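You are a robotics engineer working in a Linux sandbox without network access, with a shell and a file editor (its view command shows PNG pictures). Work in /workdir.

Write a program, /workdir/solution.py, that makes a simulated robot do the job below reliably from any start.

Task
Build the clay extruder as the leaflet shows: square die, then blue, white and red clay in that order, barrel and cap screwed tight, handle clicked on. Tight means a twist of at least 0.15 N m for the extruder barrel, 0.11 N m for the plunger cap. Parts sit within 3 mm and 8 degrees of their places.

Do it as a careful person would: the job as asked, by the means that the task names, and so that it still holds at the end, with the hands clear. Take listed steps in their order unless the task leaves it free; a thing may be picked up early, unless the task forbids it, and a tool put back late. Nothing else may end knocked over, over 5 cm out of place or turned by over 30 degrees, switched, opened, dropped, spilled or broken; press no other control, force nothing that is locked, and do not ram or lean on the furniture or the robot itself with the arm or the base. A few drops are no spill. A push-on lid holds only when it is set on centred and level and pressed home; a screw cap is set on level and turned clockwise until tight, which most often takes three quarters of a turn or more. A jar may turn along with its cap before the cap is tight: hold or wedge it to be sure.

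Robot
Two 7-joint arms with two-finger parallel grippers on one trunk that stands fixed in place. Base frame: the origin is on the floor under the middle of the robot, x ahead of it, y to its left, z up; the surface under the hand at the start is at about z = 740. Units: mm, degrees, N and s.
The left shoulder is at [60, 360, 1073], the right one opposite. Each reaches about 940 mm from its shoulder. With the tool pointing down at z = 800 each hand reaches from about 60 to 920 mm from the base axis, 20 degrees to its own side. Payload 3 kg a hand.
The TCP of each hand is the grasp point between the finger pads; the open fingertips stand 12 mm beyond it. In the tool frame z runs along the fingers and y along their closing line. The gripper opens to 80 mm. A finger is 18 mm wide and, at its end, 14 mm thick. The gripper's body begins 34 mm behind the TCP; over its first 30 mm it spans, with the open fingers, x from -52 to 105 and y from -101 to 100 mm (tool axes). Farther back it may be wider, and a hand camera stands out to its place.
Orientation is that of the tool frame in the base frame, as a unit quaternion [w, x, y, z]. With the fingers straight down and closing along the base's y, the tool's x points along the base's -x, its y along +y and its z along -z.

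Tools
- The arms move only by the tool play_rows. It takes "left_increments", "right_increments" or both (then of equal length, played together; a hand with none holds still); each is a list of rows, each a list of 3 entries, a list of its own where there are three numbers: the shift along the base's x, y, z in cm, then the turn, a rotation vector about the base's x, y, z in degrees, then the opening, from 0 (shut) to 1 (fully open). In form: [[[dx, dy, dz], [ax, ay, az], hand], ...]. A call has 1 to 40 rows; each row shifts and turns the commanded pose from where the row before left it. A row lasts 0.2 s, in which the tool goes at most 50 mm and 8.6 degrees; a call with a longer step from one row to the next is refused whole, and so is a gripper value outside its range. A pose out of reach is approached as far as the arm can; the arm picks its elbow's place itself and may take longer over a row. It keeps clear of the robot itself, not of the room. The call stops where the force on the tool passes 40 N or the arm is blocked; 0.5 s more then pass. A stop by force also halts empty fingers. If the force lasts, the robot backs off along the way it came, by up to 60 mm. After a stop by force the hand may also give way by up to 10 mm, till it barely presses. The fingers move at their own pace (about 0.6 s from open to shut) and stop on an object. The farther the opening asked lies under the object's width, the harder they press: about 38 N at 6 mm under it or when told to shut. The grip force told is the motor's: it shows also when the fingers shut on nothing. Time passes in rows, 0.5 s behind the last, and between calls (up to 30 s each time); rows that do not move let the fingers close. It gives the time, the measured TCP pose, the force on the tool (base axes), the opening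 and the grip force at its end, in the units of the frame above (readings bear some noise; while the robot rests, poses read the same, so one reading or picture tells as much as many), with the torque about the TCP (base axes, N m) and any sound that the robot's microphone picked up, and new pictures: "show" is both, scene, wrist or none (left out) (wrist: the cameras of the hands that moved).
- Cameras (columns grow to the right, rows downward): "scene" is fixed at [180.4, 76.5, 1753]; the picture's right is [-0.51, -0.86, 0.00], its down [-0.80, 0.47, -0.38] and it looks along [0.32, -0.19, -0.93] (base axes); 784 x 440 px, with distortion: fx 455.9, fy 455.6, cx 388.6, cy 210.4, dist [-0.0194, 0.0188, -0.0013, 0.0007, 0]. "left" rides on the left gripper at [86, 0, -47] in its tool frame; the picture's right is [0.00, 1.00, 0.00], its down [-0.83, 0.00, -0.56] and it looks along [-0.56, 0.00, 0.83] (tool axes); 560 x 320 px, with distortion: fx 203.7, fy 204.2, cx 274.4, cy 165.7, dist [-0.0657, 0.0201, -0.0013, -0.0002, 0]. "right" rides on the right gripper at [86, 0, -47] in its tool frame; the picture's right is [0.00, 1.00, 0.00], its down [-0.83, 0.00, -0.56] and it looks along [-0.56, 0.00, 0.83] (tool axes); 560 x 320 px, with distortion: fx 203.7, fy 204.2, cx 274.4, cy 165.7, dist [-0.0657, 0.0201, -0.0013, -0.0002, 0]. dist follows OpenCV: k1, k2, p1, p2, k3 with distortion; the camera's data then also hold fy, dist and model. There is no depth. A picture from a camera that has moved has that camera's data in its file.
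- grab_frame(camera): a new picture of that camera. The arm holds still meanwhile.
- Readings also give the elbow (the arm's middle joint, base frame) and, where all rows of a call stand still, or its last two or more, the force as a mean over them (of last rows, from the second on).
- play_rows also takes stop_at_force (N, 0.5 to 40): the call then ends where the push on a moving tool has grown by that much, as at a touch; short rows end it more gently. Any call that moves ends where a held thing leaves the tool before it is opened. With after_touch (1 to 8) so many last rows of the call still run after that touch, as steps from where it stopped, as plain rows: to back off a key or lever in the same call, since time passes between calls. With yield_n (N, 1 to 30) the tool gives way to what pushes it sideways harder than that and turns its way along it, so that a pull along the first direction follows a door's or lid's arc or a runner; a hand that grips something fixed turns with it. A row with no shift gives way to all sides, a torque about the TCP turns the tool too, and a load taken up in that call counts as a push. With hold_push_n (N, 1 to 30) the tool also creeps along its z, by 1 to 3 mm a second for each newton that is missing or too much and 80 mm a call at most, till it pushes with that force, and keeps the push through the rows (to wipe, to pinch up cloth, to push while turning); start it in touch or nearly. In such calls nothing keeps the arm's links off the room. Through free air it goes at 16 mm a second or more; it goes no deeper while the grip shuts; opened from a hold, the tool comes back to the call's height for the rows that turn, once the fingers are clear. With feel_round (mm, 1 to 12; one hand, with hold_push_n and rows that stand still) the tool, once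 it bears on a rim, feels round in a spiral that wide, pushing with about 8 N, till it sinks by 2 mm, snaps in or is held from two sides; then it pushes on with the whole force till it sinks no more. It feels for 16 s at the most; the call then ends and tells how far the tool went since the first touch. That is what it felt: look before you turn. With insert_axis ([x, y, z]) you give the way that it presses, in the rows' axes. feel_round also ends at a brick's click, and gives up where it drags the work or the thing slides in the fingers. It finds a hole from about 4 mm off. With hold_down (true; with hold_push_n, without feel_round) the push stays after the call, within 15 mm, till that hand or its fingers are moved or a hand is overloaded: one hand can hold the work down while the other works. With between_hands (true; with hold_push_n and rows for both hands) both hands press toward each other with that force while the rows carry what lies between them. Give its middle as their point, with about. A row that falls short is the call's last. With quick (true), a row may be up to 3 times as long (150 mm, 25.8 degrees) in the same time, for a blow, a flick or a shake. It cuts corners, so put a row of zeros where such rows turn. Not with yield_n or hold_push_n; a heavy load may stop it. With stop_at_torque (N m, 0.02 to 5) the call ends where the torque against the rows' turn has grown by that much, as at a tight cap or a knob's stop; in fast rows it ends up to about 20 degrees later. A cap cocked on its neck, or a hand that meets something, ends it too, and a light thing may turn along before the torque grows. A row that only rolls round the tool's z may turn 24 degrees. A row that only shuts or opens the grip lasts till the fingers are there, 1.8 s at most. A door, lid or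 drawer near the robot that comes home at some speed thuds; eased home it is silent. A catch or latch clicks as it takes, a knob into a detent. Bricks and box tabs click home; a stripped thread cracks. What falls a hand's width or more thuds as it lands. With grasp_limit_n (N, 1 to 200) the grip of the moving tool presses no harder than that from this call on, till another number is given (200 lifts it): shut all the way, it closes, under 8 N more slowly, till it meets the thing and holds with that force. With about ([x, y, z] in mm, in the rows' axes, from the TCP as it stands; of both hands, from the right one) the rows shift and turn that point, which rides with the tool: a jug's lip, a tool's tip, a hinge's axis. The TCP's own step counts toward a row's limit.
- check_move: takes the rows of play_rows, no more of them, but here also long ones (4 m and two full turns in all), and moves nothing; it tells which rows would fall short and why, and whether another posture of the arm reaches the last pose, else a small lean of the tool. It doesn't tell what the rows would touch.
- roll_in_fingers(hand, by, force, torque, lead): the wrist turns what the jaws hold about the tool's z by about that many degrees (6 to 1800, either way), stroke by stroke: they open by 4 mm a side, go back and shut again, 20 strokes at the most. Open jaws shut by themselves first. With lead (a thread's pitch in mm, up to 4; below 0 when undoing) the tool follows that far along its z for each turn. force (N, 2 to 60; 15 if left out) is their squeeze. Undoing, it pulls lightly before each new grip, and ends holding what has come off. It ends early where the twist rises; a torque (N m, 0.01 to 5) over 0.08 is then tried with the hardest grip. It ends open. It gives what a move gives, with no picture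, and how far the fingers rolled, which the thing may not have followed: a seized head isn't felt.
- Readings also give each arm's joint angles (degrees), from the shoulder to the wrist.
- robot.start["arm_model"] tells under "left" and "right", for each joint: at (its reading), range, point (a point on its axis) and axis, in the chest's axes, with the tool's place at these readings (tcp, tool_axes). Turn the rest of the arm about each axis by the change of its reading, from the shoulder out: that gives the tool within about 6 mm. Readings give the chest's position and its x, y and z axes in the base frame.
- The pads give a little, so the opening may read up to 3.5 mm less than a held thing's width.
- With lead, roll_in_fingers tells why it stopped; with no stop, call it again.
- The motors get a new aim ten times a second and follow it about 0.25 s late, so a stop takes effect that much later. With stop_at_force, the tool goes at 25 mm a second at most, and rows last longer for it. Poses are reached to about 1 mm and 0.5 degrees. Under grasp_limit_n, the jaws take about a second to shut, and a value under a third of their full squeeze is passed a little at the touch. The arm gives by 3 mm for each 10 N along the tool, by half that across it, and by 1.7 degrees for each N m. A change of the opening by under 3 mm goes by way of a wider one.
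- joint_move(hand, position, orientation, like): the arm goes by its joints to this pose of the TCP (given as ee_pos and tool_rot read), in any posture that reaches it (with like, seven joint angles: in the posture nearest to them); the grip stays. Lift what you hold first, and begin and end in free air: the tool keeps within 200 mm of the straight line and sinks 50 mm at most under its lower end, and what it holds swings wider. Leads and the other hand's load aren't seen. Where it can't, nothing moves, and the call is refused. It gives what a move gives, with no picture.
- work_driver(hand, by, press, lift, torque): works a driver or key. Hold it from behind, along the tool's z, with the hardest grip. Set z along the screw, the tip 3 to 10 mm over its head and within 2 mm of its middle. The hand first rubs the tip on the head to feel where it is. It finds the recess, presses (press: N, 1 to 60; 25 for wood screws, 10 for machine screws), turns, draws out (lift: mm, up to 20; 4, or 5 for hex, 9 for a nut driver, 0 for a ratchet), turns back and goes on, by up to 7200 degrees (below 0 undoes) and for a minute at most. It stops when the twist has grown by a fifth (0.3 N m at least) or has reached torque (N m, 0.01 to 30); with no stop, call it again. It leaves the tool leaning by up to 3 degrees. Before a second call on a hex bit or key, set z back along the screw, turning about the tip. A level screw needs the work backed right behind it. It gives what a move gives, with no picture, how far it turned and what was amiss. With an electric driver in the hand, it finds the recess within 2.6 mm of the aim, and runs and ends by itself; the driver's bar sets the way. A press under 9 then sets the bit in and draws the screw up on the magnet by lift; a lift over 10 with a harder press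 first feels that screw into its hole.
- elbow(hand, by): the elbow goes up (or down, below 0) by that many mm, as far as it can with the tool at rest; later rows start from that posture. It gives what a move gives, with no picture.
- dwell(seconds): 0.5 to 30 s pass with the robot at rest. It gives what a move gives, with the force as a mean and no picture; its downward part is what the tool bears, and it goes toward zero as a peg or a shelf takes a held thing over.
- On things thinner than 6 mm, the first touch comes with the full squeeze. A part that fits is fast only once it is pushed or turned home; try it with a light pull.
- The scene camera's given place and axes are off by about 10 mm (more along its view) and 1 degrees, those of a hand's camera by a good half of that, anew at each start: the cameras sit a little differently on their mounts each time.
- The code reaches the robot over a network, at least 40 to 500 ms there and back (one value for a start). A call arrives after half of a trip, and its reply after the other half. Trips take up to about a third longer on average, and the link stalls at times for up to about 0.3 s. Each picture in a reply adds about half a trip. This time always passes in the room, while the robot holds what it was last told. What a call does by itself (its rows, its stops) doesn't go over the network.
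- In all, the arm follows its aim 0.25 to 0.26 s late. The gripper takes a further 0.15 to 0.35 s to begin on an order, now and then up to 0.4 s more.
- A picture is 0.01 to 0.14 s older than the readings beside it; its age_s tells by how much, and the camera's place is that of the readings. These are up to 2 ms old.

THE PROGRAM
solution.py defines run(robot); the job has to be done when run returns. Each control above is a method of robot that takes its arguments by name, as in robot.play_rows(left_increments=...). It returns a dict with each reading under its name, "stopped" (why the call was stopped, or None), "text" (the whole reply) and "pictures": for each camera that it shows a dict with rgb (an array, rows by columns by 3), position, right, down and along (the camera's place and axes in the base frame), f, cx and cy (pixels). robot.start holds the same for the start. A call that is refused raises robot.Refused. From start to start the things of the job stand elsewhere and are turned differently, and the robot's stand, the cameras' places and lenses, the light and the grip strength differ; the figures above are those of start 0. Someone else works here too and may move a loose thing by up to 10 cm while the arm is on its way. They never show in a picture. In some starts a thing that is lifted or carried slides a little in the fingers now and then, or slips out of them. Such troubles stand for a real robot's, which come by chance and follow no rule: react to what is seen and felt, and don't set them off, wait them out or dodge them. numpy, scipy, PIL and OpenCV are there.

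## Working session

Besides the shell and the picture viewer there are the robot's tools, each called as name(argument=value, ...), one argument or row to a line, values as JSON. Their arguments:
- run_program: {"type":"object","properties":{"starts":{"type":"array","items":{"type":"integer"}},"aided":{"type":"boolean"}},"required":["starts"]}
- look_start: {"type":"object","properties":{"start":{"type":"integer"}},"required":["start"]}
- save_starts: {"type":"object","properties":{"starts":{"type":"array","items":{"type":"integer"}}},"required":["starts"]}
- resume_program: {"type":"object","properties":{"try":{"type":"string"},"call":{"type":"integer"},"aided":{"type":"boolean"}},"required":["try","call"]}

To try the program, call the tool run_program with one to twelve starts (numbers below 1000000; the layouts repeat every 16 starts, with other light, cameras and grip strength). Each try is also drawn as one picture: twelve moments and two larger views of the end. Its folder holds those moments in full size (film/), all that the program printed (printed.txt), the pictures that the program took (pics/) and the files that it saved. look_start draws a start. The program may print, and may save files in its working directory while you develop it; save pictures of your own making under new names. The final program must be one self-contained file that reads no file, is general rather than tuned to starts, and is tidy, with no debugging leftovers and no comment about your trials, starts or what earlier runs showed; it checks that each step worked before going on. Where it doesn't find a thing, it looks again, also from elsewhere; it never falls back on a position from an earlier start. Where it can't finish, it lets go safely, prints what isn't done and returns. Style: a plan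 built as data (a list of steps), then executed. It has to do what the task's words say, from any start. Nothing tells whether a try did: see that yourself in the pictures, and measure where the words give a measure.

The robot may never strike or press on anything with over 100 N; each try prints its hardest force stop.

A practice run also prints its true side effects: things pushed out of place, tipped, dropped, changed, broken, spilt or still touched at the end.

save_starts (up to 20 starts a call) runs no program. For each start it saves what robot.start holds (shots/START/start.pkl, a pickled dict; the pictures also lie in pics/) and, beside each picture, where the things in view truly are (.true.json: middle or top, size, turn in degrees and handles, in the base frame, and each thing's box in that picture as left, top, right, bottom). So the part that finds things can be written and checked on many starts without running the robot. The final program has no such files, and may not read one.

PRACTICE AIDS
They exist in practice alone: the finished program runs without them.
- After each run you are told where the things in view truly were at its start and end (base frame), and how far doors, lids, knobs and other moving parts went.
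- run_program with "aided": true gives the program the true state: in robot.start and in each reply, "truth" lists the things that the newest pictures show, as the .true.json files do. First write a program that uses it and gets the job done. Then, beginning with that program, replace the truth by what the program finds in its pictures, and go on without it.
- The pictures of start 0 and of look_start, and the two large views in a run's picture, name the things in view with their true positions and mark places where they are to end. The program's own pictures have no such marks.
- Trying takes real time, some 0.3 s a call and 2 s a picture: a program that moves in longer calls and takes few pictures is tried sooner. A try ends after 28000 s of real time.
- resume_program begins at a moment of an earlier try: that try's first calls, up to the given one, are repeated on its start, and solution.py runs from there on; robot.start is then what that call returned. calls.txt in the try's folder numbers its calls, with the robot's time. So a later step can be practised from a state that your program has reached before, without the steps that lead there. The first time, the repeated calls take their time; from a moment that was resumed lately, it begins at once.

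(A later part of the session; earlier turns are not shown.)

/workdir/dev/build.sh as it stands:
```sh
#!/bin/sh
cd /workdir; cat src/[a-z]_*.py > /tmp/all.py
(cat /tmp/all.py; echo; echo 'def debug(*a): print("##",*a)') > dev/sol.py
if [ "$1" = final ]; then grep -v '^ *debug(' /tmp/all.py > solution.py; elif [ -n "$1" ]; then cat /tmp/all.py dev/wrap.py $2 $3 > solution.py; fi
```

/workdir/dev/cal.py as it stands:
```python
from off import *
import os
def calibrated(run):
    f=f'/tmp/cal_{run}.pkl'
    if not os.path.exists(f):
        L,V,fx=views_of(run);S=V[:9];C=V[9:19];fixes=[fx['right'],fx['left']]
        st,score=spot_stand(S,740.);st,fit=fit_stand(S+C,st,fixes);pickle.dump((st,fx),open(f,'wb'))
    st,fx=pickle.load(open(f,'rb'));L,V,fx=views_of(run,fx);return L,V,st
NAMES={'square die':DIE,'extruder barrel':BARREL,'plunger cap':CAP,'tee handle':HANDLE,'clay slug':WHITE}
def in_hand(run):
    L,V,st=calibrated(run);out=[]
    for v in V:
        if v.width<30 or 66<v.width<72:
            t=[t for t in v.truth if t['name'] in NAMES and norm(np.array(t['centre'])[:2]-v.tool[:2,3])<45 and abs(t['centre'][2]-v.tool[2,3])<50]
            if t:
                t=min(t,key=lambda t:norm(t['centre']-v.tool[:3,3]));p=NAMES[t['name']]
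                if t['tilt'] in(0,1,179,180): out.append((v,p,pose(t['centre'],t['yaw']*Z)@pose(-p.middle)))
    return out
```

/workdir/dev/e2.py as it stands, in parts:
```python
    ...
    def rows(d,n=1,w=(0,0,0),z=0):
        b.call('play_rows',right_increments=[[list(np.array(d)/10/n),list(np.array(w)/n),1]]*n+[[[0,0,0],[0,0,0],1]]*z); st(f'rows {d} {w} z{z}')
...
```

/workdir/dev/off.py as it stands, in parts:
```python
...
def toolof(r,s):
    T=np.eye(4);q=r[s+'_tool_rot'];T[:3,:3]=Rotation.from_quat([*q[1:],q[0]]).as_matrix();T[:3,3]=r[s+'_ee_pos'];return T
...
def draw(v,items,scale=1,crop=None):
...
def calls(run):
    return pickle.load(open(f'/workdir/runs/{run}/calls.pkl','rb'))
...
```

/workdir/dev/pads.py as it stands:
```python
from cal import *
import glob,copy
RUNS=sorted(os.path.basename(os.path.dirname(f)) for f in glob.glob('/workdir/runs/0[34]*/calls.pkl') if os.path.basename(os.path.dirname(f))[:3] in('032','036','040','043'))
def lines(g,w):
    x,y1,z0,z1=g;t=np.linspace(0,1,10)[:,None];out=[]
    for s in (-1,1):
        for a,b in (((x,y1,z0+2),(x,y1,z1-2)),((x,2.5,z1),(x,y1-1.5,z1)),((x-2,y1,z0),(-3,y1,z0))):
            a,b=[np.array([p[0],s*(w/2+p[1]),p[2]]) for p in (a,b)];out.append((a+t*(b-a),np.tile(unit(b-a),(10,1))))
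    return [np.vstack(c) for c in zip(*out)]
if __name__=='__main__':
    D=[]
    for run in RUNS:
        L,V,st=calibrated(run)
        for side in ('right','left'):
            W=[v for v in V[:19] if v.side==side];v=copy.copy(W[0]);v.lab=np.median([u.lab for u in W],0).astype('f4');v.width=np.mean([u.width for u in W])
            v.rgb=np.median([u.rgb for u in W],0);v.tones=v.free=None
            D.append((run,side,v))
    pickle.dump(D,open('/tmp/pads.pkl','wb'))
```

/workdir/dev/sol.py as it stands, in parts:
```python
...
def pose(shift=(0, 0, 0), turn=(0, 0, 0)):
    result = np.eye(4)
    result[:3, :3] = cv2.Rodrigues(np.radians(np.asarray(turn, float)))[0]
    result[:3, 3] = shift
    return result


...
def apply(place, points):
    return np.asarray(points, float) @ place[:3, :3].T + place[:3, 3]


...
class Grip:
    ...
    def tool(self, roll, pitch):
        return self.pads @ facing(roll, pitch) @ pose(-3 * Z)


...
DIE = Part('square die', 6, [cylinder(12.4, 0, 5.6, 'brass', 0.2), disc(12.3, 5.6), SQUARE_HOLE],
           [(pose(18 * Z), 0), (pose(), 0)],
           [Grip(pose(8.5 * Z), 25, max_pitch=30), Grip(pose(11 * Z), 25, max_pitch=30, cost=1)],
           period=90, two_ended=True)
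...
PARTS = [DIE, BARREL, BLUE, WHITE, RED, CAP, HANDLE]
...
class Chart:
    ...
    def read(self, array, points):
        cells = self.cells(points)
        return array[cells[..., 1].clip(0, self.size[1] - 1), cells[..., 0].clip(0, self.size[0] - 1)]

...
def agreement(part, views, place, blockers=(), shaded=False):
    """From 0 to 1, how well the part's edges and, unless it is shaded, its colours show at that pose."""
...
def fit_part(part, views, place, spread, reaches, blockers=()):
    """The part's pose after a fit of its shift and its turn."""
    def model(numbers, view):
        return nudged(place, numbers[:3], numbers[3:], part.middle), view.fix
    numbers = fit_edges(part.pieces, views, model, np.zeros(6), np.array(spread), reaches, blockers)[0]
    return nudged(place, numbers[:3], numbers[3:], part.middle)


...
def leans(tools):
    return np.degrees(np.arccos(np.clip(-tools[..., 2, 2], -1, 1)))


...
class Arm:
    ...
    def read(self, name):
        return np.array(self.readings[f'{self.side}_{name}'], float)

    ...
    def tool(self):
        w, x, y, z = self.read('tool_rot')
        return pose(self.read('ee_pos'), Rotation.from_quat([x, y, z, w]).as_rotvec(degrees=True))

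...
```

```bash
cd /workdir/dev; cat > t8.py <<'E'
from pads import *
import re
BY={p.name:p for p in PARTS};out=[]
for run in RUNS:
    L,V,st=calibrated(run);VN={v.n:v for v in V};ex={};last=None
    for l in open(f'/workdir/runs/{run}/out.txt'):
        if m:=re.match(r'\[(\d+)\] PIC',l): last=int(m[1])
        elif m:=re.match(r'## examine (.*) \[(.*)\] (\d+) (-?\d+)',l): ex[m[1]]=(np.array(m[2].split(),float),int(m[3]),int(m[4]))
        elif m:=re.match(r'## hover (.*) \[(.*)\] (\S+)',l):
            p=BY[m[1]];c,t,y=ex[m[1]];v=VN[last]
            if t>5: continue
            q=pose(c,y*Z)@pose(-p.middle)
            s=fit_part(p,[v],q,(2,2,.01,.01,.01,3),(6,4,2,1.5));a=agreement(p,[v],s,shaded=True)
            dd=(s-q)[:3,3];out.append((norm(dd),run[9:],p.name,v.side[0],(dd@v.tool[:3,:3]).round(1),round(a,2),'was',m[3],'lean',round(leans(v.tool)),'xy',c[:2].round(),L[last][2]['pictures'][v.side].get('age_s')))
out.sort(key=lambda o:-o[0]);print(len(out),np.percentile([o[0] for o in out],[50,75,90,95]).round(1))
for o in out[:22]: print(round(o[0],1),*o[1:])
print('lowest scores');[print(round(o[0],1),*o[1:]) for o in sorted(out,key=lambda o:float(o[7]))[:10]]
E
python3 t8.py; sed -n 57,64p ../runs/043_start151/out.txt | cut -c1-170;sed -n 97,128p ../runs/043_start151/out.txt | cut -c1-170
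```

```text
150 [0.8 1.1 1.5 2.1]
6.6 115 red clay r [ 6.5  1.2 -0. ] 0.07 was 0.25 lean 0 xy [ 673. -110.] 0.103
5.4 115 white clay l [-4.6  2.9 -0.6] 0.07 was 0.0 lean 7 xy [ 628. -121.] 0.115
3.6 151 square die l [2.6 2.2 1.1] 0.92 was 0.1 lean 22 xy [762. 164.] 0.103
3.0 101 barrel r [ 3.   0.3 -0. ] 0.68 was 0.73 lean 0 xy [644. 124.] 0.126
2.8 151 square die l [ 2.5 -0.6 -1.1] 0.77 was 0.78 lean 23 xy [762. 163.] 0.093
2.2 151 square die l [ 2.  -0.1  0.8] 0.96 was 0.24 lean 22 xy [763. 163.] 0.093
2.2 98 blue clay l [ 2.  -0.3 -0.8] 0.84 was 0.85 lean 23 xy [825.   8.] 0.047
2.1 110 square die l [2.1 0.5 0. ] 0.79 was 0.79 lean 0 xy [559. 222.] 0.031
2.0 101 red clay r [ 2.  -0.5 -0. ] 0.82 was 0.82 lean 0 xy [ 487. -330.] 0.12
2.0 110 blue clay r [ 1.8 -0.8 -0.2] 0.96 was 0.97 lean 7 xy [813. -40.] 0.051
1.9 151 barrel l [ 1.   1.6 -0.4] 0.81 was 0.8 lean 23 xy [823.  60.] 0.098
1.7 105 barrel r [ 1.4 -0.8  0. ] 0.92 was 0.92 lean 0 xy [609. 114.] 0.036
1.6 115 red clay r [ 1.4 -0.8 -0. ] 0.9 was 0.9 lean 0 xy [ 674. -108.] 0.108
1.5 107 square die r [ 1.5  0.2 -0. ] 0.88 was 0.9 lean 0 xy [674. 109.] 0.039
1.5 124 handle r [-0.1 -1.5 -0. ] 0.93 was 0.93 lean 0 xy [ 620. -189.] 0.107
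1.5 111 handle r [ 0.6 -1.3  0. ] 0.75 was 0.75 lean 0 xy [ 605. -174.] 0.042
1.4 124 white clay r [ 0.8 -1.2 -0. ] 0.83 was 0.82 lean 0 xy [585.  28.] 0.1
1.4 110 red clay r [ 1.3 -0.5  0.2] 0.98 was 0.98 lean 8 xy [ 662. -126.] 0.043
1.4 110 barrel r [ 1.1 -0.8  0. ] 0.85 was 0.86 lean 0 xy [632. 128.] 0.022
1.4 111 handle r [ 0.6 -1.2  0. ] 0.87 was 0.87 lean 0 xy [ 601. -281.] 0.054
1.4 124 square die l [ 1.3  0.5 -0. ] 0.84 was 0.84 lean 0 xy [456. 210.] 0.101
1.3 120 cap r [1.3 0.1 0. ] 0.88 was 0.88 lean 0 xy [664. -73.] 0.042
lowest scores
5.4 115 white clay l [-4.6  2.9 -0.6] 0.07 was 0.0 lean 7 xy [ 628. -121.] 0.115
0.0 131 red clay l [ 0. -0. -0.] 0.0 was 0.0 lean 0 xy [ 675. -108.] 0.052
0.0 100 white clay r [0. 0. 0.] 0.0 was 0.0 lean 0 xy [ 445. -328.] 0.038
0.0 118 blue clay r [0. 0. 0.] 0.0 was 0.0 lean 0 xy [478. -43.] 0.095
3.6 151 square die l [2.6 2.2 1.1] 0.92 was 0.1 lean 22 xy [762. 164.] 0.103
2.2 151 square die l [ 2.  -0.1  0.8] 0.96 was 0.24 lean 22 xy [763. 163.] 0.093
6.6 115 red clay r [ 6.5  1.2 -0. ] 0.07 was 0.25 lean 0 xy [ 673. -110.] 0.103
1.2 105 white clay r [-0.1 -1.2 -0. ] 0.49 was 0.49 lean 0 xy [ 674. -186.] 0.044
0.7 145 white clay r [ 0.7 -0.1 -0. ] 0.5 was 0.49 lean 0 xy [716. -77.] 0.1
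0.4 103 white clay r [ 0.3 -0.1 -0. ] 0.56 was 0.55 lean 8 xy [ 839. -290.] 0.02
## neighbour barrel 4 0.91
[53] 113s play l 3 {'grasp_limit_n': 200} [788.6, 227.2, 883.0] F [-0.7, 0.1, 0.3] Tz -0.01 w 48.9 E 328 
[54] 118s join l 0  [763.0, 164.2, 880.8] F [-0.1, -0.7, 0.0] Tz -0.04 w 48.9 E 303 
[55] 119s play l 5  [763.4, 164.8, 791.8] F [0.0, 0.0, 0.8] Tz 0.01 w 48.9 E 297 
## way square die left 5.8 pitch 22 open 49.0 to [ 760. -130.  796.]
[56] PIC left []
## hover square die [-0.1  0.6  0. ] 0.24
## TROUBLE the square die is no longer where it was
## way square die left 6.4 pitch 22 open 49.0 to [ 760. -130.  796.]
[80] PIC left []
## hover square die [-2.5 -1.1 -0. ] 0.78
[81] 161s play l 4 {'stop_at_force': 6} [760.5, 162.4, 773.3] F [0.3, -1.3, 0.2] Tz 0.02 w 49.0 E 266 
[82] 162s play l 1 {'stop_at_force': 4} [761.7, 163.5, 770.7] F [0.3, -0.5, 0.1] Tz -0.03 w 49.0 E 266 
[83] 163s play l 1 {'stop_at_force': 4} [761.2, 163.4, 769.1] F [0.6, -0.3, -0.1] Tz 0.01 w 49.0 E 265 
[84] 164s play l 3 {'grasp_limit_n': 200} [761.1, 163.2, 769.0] F [-0.6, -0.6, 0.2] Tz -0.05 w 24.8 E 267 
[85] 166s play l 6 {'stop_at_force': 15} [760.8, 163.6, 798.3] F [0.3, 0.4, 1.3] Tz 0.05 w 24.8 E 271 
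[86] 168s play l 4  [760.4, 163.3, 889.0] F [0.1, 0.4, -1.0] Tz 0.01 w 24.8 E 284 
[87] 171s join l 0  [758.6, -129.0, 888.5] F [-0.2, 0.1, 0.0] Tz -0.01 w 24.8 E 181 
[88] 172s play l 3  [760.0, -127.2, 833.0] F [0.4, 0.2, 0.4] Tz 0.01 w 24.5 E 183 
[89] PIC left [('square d', [761.0, -129.0, 822.0], -172.0, 1)]
## in hand square die [6.7 9.3 3.2] 0.58 16
## held square die [ 760.2 -127.5  817.8] 93
[90] 174s play l 4 {'stop_at_force': 6} [757.8, -128.1, 819.2] F [0.7, 0.1, -0.9] Tz 0.0 w 24.5 E 196 
[91] 175s play l 1  [759.1, -127.1, 817.9] F [-0.2, -1.2, -1.0] Tz -0.01 w 24.5 E 197 
[92] 176s play l 1  [757.9, -127.9, 817.4] F [-0.1, -0.2, -0.3] Tz 0.01 w 24.5 E 197 
[93] 176s play l 1  [759.3, -126.8, 818.5] F [0.6, -0.7, -0.3] Tz 0.0 w 24.5 E 197 
[94] 177s play l 1  [757.8, -127.8, 817.5] F [-0.1, -0.6, 0.2] Tz -0.03 w 24.5 E 197 
[95] 178s play l 1  [758.8, -127.1, 818.5] F [0.1, 0.5, -0.9] Tz -0.01 w 24.5 E 196 
[96] 179s play l 1 {'stop_at_force': 4} [759.1, -126.8, 816.1] F [1.2, -0.3, -0.6] Tz 0.0 w 24.5 E 198 
[97] 180s play l 1 {'stop_at_force': 4} [758.5, -128.0, 814.0] F [0.8, 0.1, 0.7] Tz -0.04 w 24.5 E 196 
[98] 181s play l 1 {'stop_at_force': 4} [758.4, -127.9, 812.2] F [0.3, 0.2, 1.4] Tz -0.01 w 24.5 E 195 
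## feed square die False 1.8 of 1.8 [-0.2 -0.6]
[99] 182s play l 3 {'grasp_limit_n': 200} [758.4, -127.2, 811.7] F [0.2, 0.7, 0.2] Tz -0.03 w 41.3 E 195 
[100] 183s play l 1  [758.3, -127.1, 813.1] F [0.6, 0.7, -0.1] Tz 0.0 w 41.3 E 194 
[101] 185s play l 3 {'grasp_limit_n': 200} [758.4, -127.1, 813.1] F [-0.3, 0.3, -0.1] Tz 0.02 w 0.1 E 194 
[102] 187s play l 3  [757.9, -127.4, 888.6] F [-0.4, -0.4, 0.0] Tz 0.01 w 0.1 E 205 
[103] 190s join l 0  [419.7, 385.6, 1089.9] F [-0.2, 0.5, 0.0] Tz 0.01 w 0.1 E 348 
[104] 193s join r 0  [695.4, -129.0, 830.9] F [-0.2, -0.6, 0.1] Tz -0.01 w 79.8 E -281 
[105] PIC right [('square d', [760.0, -129.0, 785.0], -175.0, 0)]
## hole 0.97 [array([-0.6,  0. ,  5. ]), array([-0.6,  0. ,  5.1]), array([-0.6,  0.1, 92.9])]
```

```bash
cd /workdir/dev; cat > t9.py <<'E'
from pads import *
for run in RUNS:
    L=calls(run);last=dict(L[0][2]);rows=[];prev=None;gaps=[]
    for i,(n,k,r,t) in enumerate(L):
        if isinstance(r,tuple) or n=='start': continue
        if n=='grab_frame':
            c=k['camera'];p=r['pictures'][c];T=toolof(last,c);dd=np.array(p['position'])-apply(T,(86,0,-47))
            p0=L[0][2]['pictures'][c];d0=np.array(p0['position'])-apply(toolof(L[0][2],c),(86,0,-47))
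            dd=np.array(p['position'])-apply(T@inv(toolof(L[0][2],c)),p0['position'])
            rows.append((prev,norm(dd),dd[2]));gaps.append(r.get('t',0)-last['t']);keys=list(r)
        else: last.update(r);prev=n
    a=np.array([x[1:] for x in rows if x[0]=='play_rows']);b=np.array([x[1:] for x in rows if x[0]=='joint_move'])
    print(run[9:],'gap',np.median(gaps).round(2),'after rows: median',np.median(a[:,0]).round(1),'max',a[:,0].max().round(1),'dz',np.median(a[:,1]).round(1),'| after joint_move',np.median(b[:,0]).round(1),b[:,0].max().round(1))
print(keys)
E
python3 t9.py
```

```text
100 gap -361.0 after rows: median 0.5 max 0.9 dz -0.4 | after joint_move 0.5 1.8
101 gap -192.1 after rows: median 0.6 max 1.0 dz -0.1 | after joint_move 0.6 1.8
103 gap -342.7 after rows: median 0.8 max 1.7 dz -0.4 | after joint_move 0.8 1.8
105 gap -417.5 after rows: median 0.6 max 1.5 dz -0.0 | after joint_move 0.7 1.3
107 gap -240.55 after rows: median 0.5 max 1.4 dz -0.1 | after joint_move 0.7 1.6
110 gap -209.5 after rows: median 0.4 max 0.7 dz -0.2 | after joint_move 0.5 1.2
111 gap -407.1 after rows: median 0.7 max 1.3 dz -0.1 | after joint_move 0.7 1.7
98 gap -249.0 after rows: median 0.7 max 1.4 dz -0.4 | after joint_move 0.6 1.4
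112 gap -344.9 after rows: median 0.6 max 1.2 dz -0.3 | after joint_move 0.6 1.6
113 gap -395.1 after rows: median 0.7 max 1.1 dz -0.5 | after joint_move 0.7 1.4
115 gap -507.6 after rows: median 0.6 max 1.2 dz 0.2 | after joint_move 0.7 1.9
118 gap -439.75 after rows: median 0.6 max 1.0 dz -0.1 | after joint_move 0.6 1.4
120 gap -206.9 after rows: median 0.4 max 1.1 dz -0.1 | after joint_move 0.5 1.4
122 gap -382.9 after rows: median 0.6 max 1.4 dz -0.3 | after joint_move 0.7 1.4
124 gap -383.1 after rows: median 0.7 max 1.0 dz 0.0 | after joint_move 0.5 1.0
125 gap -367.5 after rows: median 0.4 max 0.9 dz -0.1 | after joint_move 0.5 1.1
131 gap -469.8 after rows: median 0.7 max 1.6 dz -0.1 | after joint_move 0.6 1.3
142 gap -272.9 after rows: median 0.6 max 1.3 dz -0.1 | after joint_move 0.8 1.5
145 gap -339.9 after rows: median 0.5 max 0.9 dz -0.1 | after joint_move 0.6 1.5
151 gap -227.6 after rows: median 0.6 max 1.3 dz -0.4 | after joint_move 0.6 1.9
['stopped', 'text', 'taken', 'truth', 'pictures']
```

```bash
cd /workdir/dev; cat > t10.py <<'E'
from pads import *
import re
BY={p.name:p for p in PARTS};out=[]
for run in RUNS:
    t=open(f'/workdir/runs/{run}/out.txt').read().split('\n');L=None
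    for i,l in enumerate(t):
        if m:=re.match(r'## held (.*) \[(.*)\]',l):
            n=int(re.match(r'\[(\d+)\]',t[i-2])[1]);L=L or calls(run);c=np.array(m[2].split(),float)
            tr=[x for x in L[n][2].get('truth') or [] if norm(np.array(x['centre'])-c)<25 and x['name'] in NAMES]
            print(run[9:],t[i-1][11:],'err',(c-tr[0]['centre']).round(1) if tr else '',tr[0]['tilt'] if tr else '') if tr or float(t[i-1].split()[-2])<.65 else 0
L,V,st=calibrated('043_start151');v=[v for v in V if v.n==89][0]
ims=[draw(v,[(DIE.pieces,q)],6,400) for q in (pose((761,-129,819),-172*Z),pose((760.2,-127.5,815),93*Z))]
cv2.imwrite('/tmp/m.png',np.hstack(ims))
E
python3 t10.py
```

```text
100 handle [ 2.8 -0.8  0.5] 0.58 16 err  
103 white clay [ 0.7 -0.3 -2.4] 0.59 16 err  
103 handle [-0.  -0.5  1.1] 0.5 16 err  
105 barrel [-0.   1.8  0.1] 0.64 16 err  
105 blue clay [ 1.5 -0.2  5.7] 0.57 16 err  
105 white clay [ 1.5  3.5 -7.2] 0.62 16 err  
105 red clay [0.2 6.8 0.4] 0.58 16 err  
105 handle [ 0.8 -1.9 -0.1] 0.62 16 err  
98 white clay [ 0.5 -1.5  1.3] 0.6 16 err  
115 blue clay [0.8 3.5 2.3] 0.63 16 err  
118 white clay [-0.   7.   1.4] 0.63 16 err  
131 square die [ 0.4 -0.1 -2.1] 0.81 1 err [ 0.6 -0.3 -0.7] 2
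131 blue clay [ 0.5 -1.4 -1.2] 0.78 1 err [-0.1  0.6 -0.4] 90
131 barrel [ 0.5 -0.3 -0. ] 0.88 1 err [ 0.4  0.7 -0.2] 0
131 blue clay [  6.1 -10.2  -1.5] 0.7 16 err [ 0.3 -0.4 -1.1] 176
131 white clay [3.  0.7 2.3] 0.75 16 err [0.2 0.8 2.6] 0
131 red clay [ 1.   3.  -0.9] 0.79 1 err [ 0.1 -0.3  0.6] 0
131 cap [ 7.1 -0.4  1.5] 0.85 16 err [ 0.6  0.7 -1. ] 0
131 handle [ 0.7 -0.3 -0.3] 0.82 1 err [-0.1  0.3  0. ] 0
142 square die [0.9 0.8 5.1] 0.83 1 err [ 0.3 -0.4  0.2] 1
142 blue clay [ 1.   0.9 -0.7] 0.6 16 err [-0.7 -0.1  0.4] 0
142 barrel [ 0.9 -0.  -1.3] 0.76 1 err [-0.1 -0.1 -0.1] 0
142 blue clay [1.5 2.4 1.7] 0.6 16 err [-0.8 -0.5 -0.4] 0
142 white clay [0.7 1.6 0.6] 0.69 16 err [-0.1 -0.4  0.2] 0
142 red clay [-0.   7.7 -2.4] 0.75 1 err [-0.2  0.1  0.1] 0
142 cap [-0.  -0.7 -0. ] 0.92 1 err [-0.8 -0.2 -0.8] 1
142 handle [0.4 0.4 0.5] 0.83 1 err [-1.1 -1.  -0.4] 0
145 square die [4.2 1.9 7.1] 0.94 16 err [ 0.1 -0.4 -1.2] 0
145 barrel [ 1.4 -0.2 -0.7] 0.7 16 err [ 0.5 -0.6  0. ] 0
145 blue clay [ 2.4 -2.3  2. ] 0.73 16 err [-1.2 -0.6  1.7] 1
145 white clay [0.4 1.1 0.7] 0.63 16 err [-0.7 -1.3 -0.5] 0
145 red clay [ 2.7  0.3 -9.1] 0.78 16 err [-0.3 -0.2  1. ] 0
145 cap [ 8.1 -7.5 -4.5] 0.75 16 err [-2.   0.4 -1.4] 6
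145 handle [ 1.4 -0.4 -0.6] 0.77 1 err [0.  0.5 0.1] 0
151 square die [6.7 9.3 3.2] 0.58 16 err [-0.8  1.5 -4.2] 1
151 barrel [-0.   0.4  2.1] 0.77 1 err [0.  0.1 0.4] 0
151 blue clay [ 0.5  1.  -4.3] 0.84 1 err [-0.5  0.3 -0.2] 0
151 white clay [0.9 1.4 0.2] 0.84 1 err [0.  0.4 0.3] 0
151 red clay [ 0.6  0.7 -6. ] 0.88 1 err [ 0.5 -0.4 -0.3] 0
151 cap [ 0.7 -1.4 -3.3] 0.79 1 err [-0.1  0.3  0.4] 0
151 handle [ 2.8 -0.3  0.1] 0.8 16 err [0.  0.7 1.1] 0
```

View /tmp/m.png

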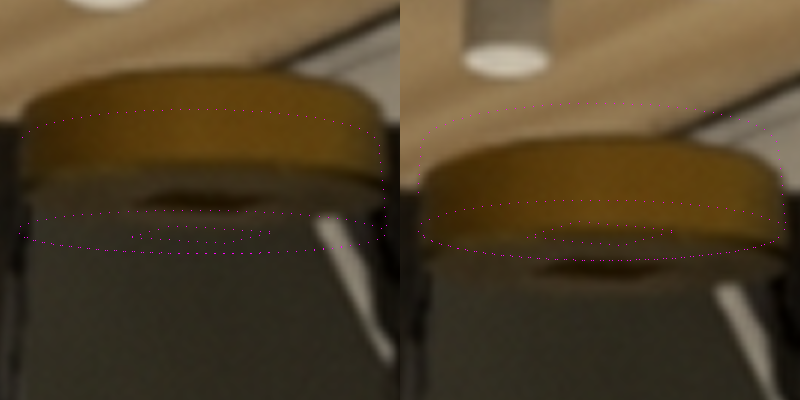

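```bash
cd /workdir/dev; cat > x6.py <<'E'

def experiment(robot):
    s=robot.start
    print(s.get('stopped'),s.get('stops so far'),[(k,s[k]) for k in s if k.startswith('left')])
    r=robot.grab_frame(camera='scene');robot.grab_frame(camera='left')
    print([(t['name'][:9],t['centre'],t['tilt']) for t in r['truth'] if t['name'] in('plunger cap','extruder barrel','square die')])
E
./build.sh dev dev/x6.py
```

```text
(no output)
```

resume_program(
  try="042_start145",
  call=291,
  aided=true,
)

```text
start 145: the program ran to its end; ended at 546 s after 2 calls; force stops 1, the hardest at 40 N; side effects: extruder barrel is still touched; picture: runs/044_start145/film.png
truly, at the start (base frame, mm): square die middle [572.0, 251.0, 761.0], turned -89.0 degrees; clay slug middle [553.0, -64.0, 753.0], turned -156.0 degrees; clay slug middle [717.0, -77.0, 750.0], turned -53.0 degrees; clay slug middle [641.0, -130.0, 750.0], turned -26.0 degrees; extruder barrel middle [653.0, 166.0, 802.0], turned -89.0 degrees; plunger cap middle [569.0, 68.0, 781.0], turned -80.0 degrees; tee handle middle [677.0, -284.0, 750.0], turned 167.0 degrees; leaf rod middle [575.0, 338.0, 763.0], turned -103.0 degrees; triangle die middle [573.0, 194.0, 761.0], turned -89.0 degrees; leaf rod middle [575.0, 397.0, 763.0], turned -80.0 degrees; round die middle [574.0, 137.0, 761.0], turned -89.0 degrees; die board middle [613.0, 195.0, 755.0], turned -89.0 degrees; leaf rod middle [650.0, 397.0, 763.0], turned -91.0 degrees; filler rod middle [575.0, 456.0, 763.0], turned -97.0 degrees; filler rod middle [655.0, 456.0, 763.0], turned -90.0 degrees; clay work tile middle [615.0, 455.0, 743.0], turned -90.0 degrees
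truly, at the end (base frame, mm): clay slug middle [641.0, -130.0, 750.0], turned -26.0 degrees; extruder barrel middle [610.0, -30.0, 840.0], turned -87.0 degrees; plunger cap middle [569.0, 68.0, 781.0], turned -80.0 degrees; tee handle middle [677.0, -284.0, 750.0], turned 167.0 degrees; round die middle [574.0, 137.0, 761.0], turned -89.0 degrees; triangle die middle [573.0, 194.0, 761.0], turned -89.0 degrees; die board middle [613.0, 195.0, 755.0], turned -89.0 degrees; small tile middle [575.0, -250.0, 743.0], turned -90.0 degrees; leaflet middle [895.0, 60.0, 873.0], turned -96.0 degrees; leaf rod middle [575.0, 338.0, 763.0], turned -103.0 degrees; leaf rod middle [575.0, 397.0, 763.0], turned -80.0 degrees; leaf rod middle [650.0, 397.0, 763.0], turned -91.0 degrees
stopped (left hand): the force on the tool passed its limit at 40 N (the readings are from after the stop); the commanded pose is now the measured one 1, the hardest at 40 N [('left_ee_pos', [607.5, -4.7, 884.9]), ('left_tool_rot', [-0.008, 0.389, 0.921, 0.001]), ('left_force', [-0.9, -0.1, 0.3]), ('left_ft_torque', [0.01, 0.03, 0.02]), ('left_grip_width', 47.1), ('left_gripper_force', 0.0), ('left_joint angles', [31.8, 32.0, 2.1, 101.4, -1.5, 47.5, -11.2]), ('left_elbow', [260.5, 231.5, 1299.0])]
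[('square di', [610.0, -30.0, 785.0], 0), ('extruder ', [610.0, -30.0, 840.0], 0), ('plunger c', [569.0, 68.0, 781.0], 0)]
calls 2 real 2 cpu 0
```

resume_program(
  try="042_start151",
  call=104,
  aided=true,
)

```text
start 151: the program ran to its end; ended at 197 s after 2 calls; force stops 0; side effects: extruder barrel is still touched; picture: runs/045_start151/film.png
truly, at the start (base frame, mm): square die middle [763.0, 162.0, 761.0], turned -102.0 degrees; clay slug middle [844.0, -220.0, 750.0], turned 9.0 degrees; clay slug middle [840.0, -290.0, 750.0], turned -153.0 degrees; clay slug middle [811.0, -387.0, 750.0], turned 142.0 degrees; extruder barrel middle [824.0, 61.0, 802.0], turned -102.0 degrees; plunger cap middle [862.0, -70.0, 781.0], turned 33.0 degrees; tee handle middle [668.0, -70.0, 750.0], turned 136.0 degrees; leaf rod middle [725.0, 238.0, 763.0], turned -103.0 degrees; leaf rod middle [725.0, 297.0, 763.0], turned -80.0 degrees; filler rod middle [725.0, 356.0, 763.0], turned -97.0 degrees; leaf rod middle [800.0, 297.0, 763.0], turned -91.0 degrees; filler rod middle [725.0, 413.0, 763.0], turned -85.0 degrees; triangle die middle [752.0, 106.0, 761.0], turned -102.0 degrees; filler rod middle [805.0, 356.0, 763.0], turned -90.0 degrees; clay work tile middle [765.0, 355.0, 743.0], turned -90.0 degrees; filler rod middle [725.0, 470.0, 763.0], turned -102.0 degrees
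truly, at the end (base frame, mm): clay slug middle [844.0, -220.0, 750.0], turned 9.0 degrees; clay slug middle [840.0, -290.0, 750.0], turned -153.0 degrees; clay slug middle [811.0, -387.0, 750.0], turned 142.0 degrees; extruder barrel middle [760.0, -130.0, 845.0], turned -84.0 degrees; plunger cap middle [862.0, -70.0, 781.0], turned 33.0 degrees; tee handle middle [668.0, -70.0, 750.0], turned 136.0 degrees; round die middle [740.0, 51.0, 761.0], turned -102.0 degrees; small tile middle [725.0, -350.0, 743.0], turned -90.0 degrees; triangle die middle [752.0, 106.0, 761.0], turned -102.0 degrees; die board middle [791.0, 98.0, 755.0], turned -102.0 degrees; leaflet middle [1027.0, -183.0, 873.0], turned -83.0 degrees; leaf rod middle [725.0, 238.0, 763.0], turned -103.0 degrees; leaf rod middle [725.0, 297.0, 763.0], turned -80.0 degrees; leaf rod middle [800.0, 297.0, 763.0], turned -91.0 degrees
stopped in row 3 (left hand): it sank and bears again, or is held from two sides; the commanded pose is now the measured one None [('left_ee_pos', [758.2, -128.7, 874.4]), ('left_tool_rot', [0.184, 0.273, 0.943, -0.053]), ('left_force', [0.9, 0.5, 0.2]), ('left_mean force', [0.14, 0.18, 4.74]), ('left_ft_torque', [-0.04, -0.05, -0.02]), ('left_grip_width', 25.3), ('left_gripper_force', 22.5), ('left_joint angles', [34.5, 61.9, 1.1, 57.4, -2.9, 38.7, 4.4]), ('left_elbow', [320.2, 179.6, 1149.6]), ("left joints allow a turn about the tool's z of", [230.0, -130.0])]
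[('square di', [760.0, -130.0, 785.0], 0), ('extruder ', [760.0, -130.0, 845.0], 0), ('plunger c', [862.0, -70.0, 781.0], 0)]
calls 2 real 1 cpu 0
```

resume_program(
  try="042_start151",
  call=105,
  aided=true,
)

```text
start 151: the program ran to its end; ended at 199 s after 2 calls; force stops 0; side effects: extruder barrel is still touched; picture: runs/046_start151/film.png
truly, at the start (base frame, mm): square die middle [763.0, 162.0, 761.0], turned -102.0 degrees; clay slug middle [844.0, -220.0, 750.0], turned 9.0 degrees; clay slug middle [840.0, -290.0, 750.0], turned -153.0 degrees; clay slug middle [811.0, -387.0, 750.0], turned 142.0 degrees; extruder barrel middle [824.0, 61.0, 802.0], turned -102.0 degrees; plunger cap middle [862.0, -70.0, 781.0], turned 33.0 degrees; tee handle middle [668.0, -70.0, 750.0], turned 136.0 degrees; leaf rod middle [725.0, 238.0, 763.0], turned -103.0 degrees; leaf rod middle [725.0, 297.0, 763.0], turned -80.0 degrees; filler rod middle [725.0, 356.0, 763.0], turned -97.0 degrees; leaf rod middle [800.0, 297.0, 763.0], turned -91.0 degrees; filler rod middle [725.0, 413.0, 763.0], turned -85.0 degrees; triangle die middle [752.0, 106.0, 761.0], turned -102.0 degrees; filler rod middle [805.0, 356.0, 763.0], turned -90.0 degrees; clay work tile middle [765.0, 355.0, 743.0], turned -90.0 degrees; filler rod middle [725.0, 470.0, 763.0], turned -102.0 degrees
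truly, at the end (base frame, mm): square die middle [760.0, -130.0, 785.0], turned -1.0 degrees; clay slug middle [844.0, -220.0, 750.0], turned 9.0 degrees; clay slug middle [840.0, -290.0, 750.0], turned -153.0 degrees; clay slug middle [811.0, -387.0, 750.0], turned 142.0 degrees; extruder barrel middle [762.0, -131.0, 902.0], turned -84.0 degrees; plunger cap middle [862.0, -70.0, 781.0], turned 33.0 degrees; tee handle middle [668.0, -70.0, 750.0], turned 136.0 degrees; round die middle [740.0, 51.0, 761.0], turned -102.0 degrees; leaflet middle [1027.0, -183.0, 873.0], turned -83.0 degrees; triangle die middle [752.0, 106.0, 761.0], turned -102.0 degrees; small tile middle [725.0, -350.0, 743.0], turned -90.0 degrees; die board middle [791.0, 98.0, 755.0], turned -102.0 degrees; leaf rod middle [725.0, 238.0, 763.0], turned -103.0 degrees
None None [('left_ee_pos', [758.6, -129.4, 933.1]), ('left_tool_rot', [0.183, 0.273, 0.943, -0.053]), ('left_force', [0.8, 0.3, -0.8]), ('left_ft_torque', [0.01, 0.0, -0.02]), ('left_grip_width', 25.1), ('left_gripper_force', 22.8), ('left_joint angles', [34.4, 57.1, 1.3, 57.3, -2.9, 43.7, 4.3]), ('left_elbow', [313.9, 183.7, 1173.6]), ("left joints allow a turn about the tool's z of", [230.0, -130.0])]
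[('extruder ', [762.0, -131.0, 902.0], 1), ('plunger c', [862.0, -70.0, 781.0], 0)]
calls 2 real 2 cpu 0
```

```bash
cd /workdir/runs/042_start151; sed -n 84,145p calls.txt | awk '{printf "%s %s %s; ",$1,$2,substr($4,1,4)}'; python3 - <<'E'
import cv2,numpy as np
ims=[cv2.imread(f'pics/{n}.png') for n in ('105_left','115_left','133_left','160_right')]
cv2.imwrite('/tmp/m.png',np.vstack([np.hstack(ims[:2]),np.hstack(ims[2:])]))
E
```

```text
84 171.1 grab; 85 173.4 play; 86 174.2 play; 87 175.0 play; 88 176.6 play; 89 178.3 play; 90 179.7 play; 91 181.8 join; 92 182.5 play; 93 182.8 grab; 94 184.4 play; 95 185.4 play; 96 186.6 play; 97 187.3 play; 98 188.1 play; 99 188.9 play; 100 189.7 play; 101 190.5 play; 102 191.3 play; 103 192.3 play; 104 195.4 play; 105 196.8 play; 106 198.2 play; 107 203.2 join; 108 204.9 play; 109 205.0 grab; 110 206.6 play; 111 207.4 play; 112 208.2 play; 113 208.9 play; 114 210.0 play; 115 211.6 play; 116 212.9 play; 117 216.0 join; 118 218.7 join; 119 218.8 grab; 120 222.2 join; 121 222.3 grab; 122 225.2 play; 123 229.5 join; 124 229.6 grab; 125 231.7 play; 126 232.5 play; 127 233.3 play; 128 235.1 play; 129 236.8 play; 130 238.2 play; 131 240.3 join; 132 241.2 play; 133 241.3 grab; 134 243.2 play; 135 244.0 play; 136 244.8 play; 137 245.6 play; 138 246.6 play; 139 248.2 play; 140 250.0 play; 141 251.3 join; 142 251.3 grab; 143 256.1 join; 144 256.2 grab; 145 258.3 play; 
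```

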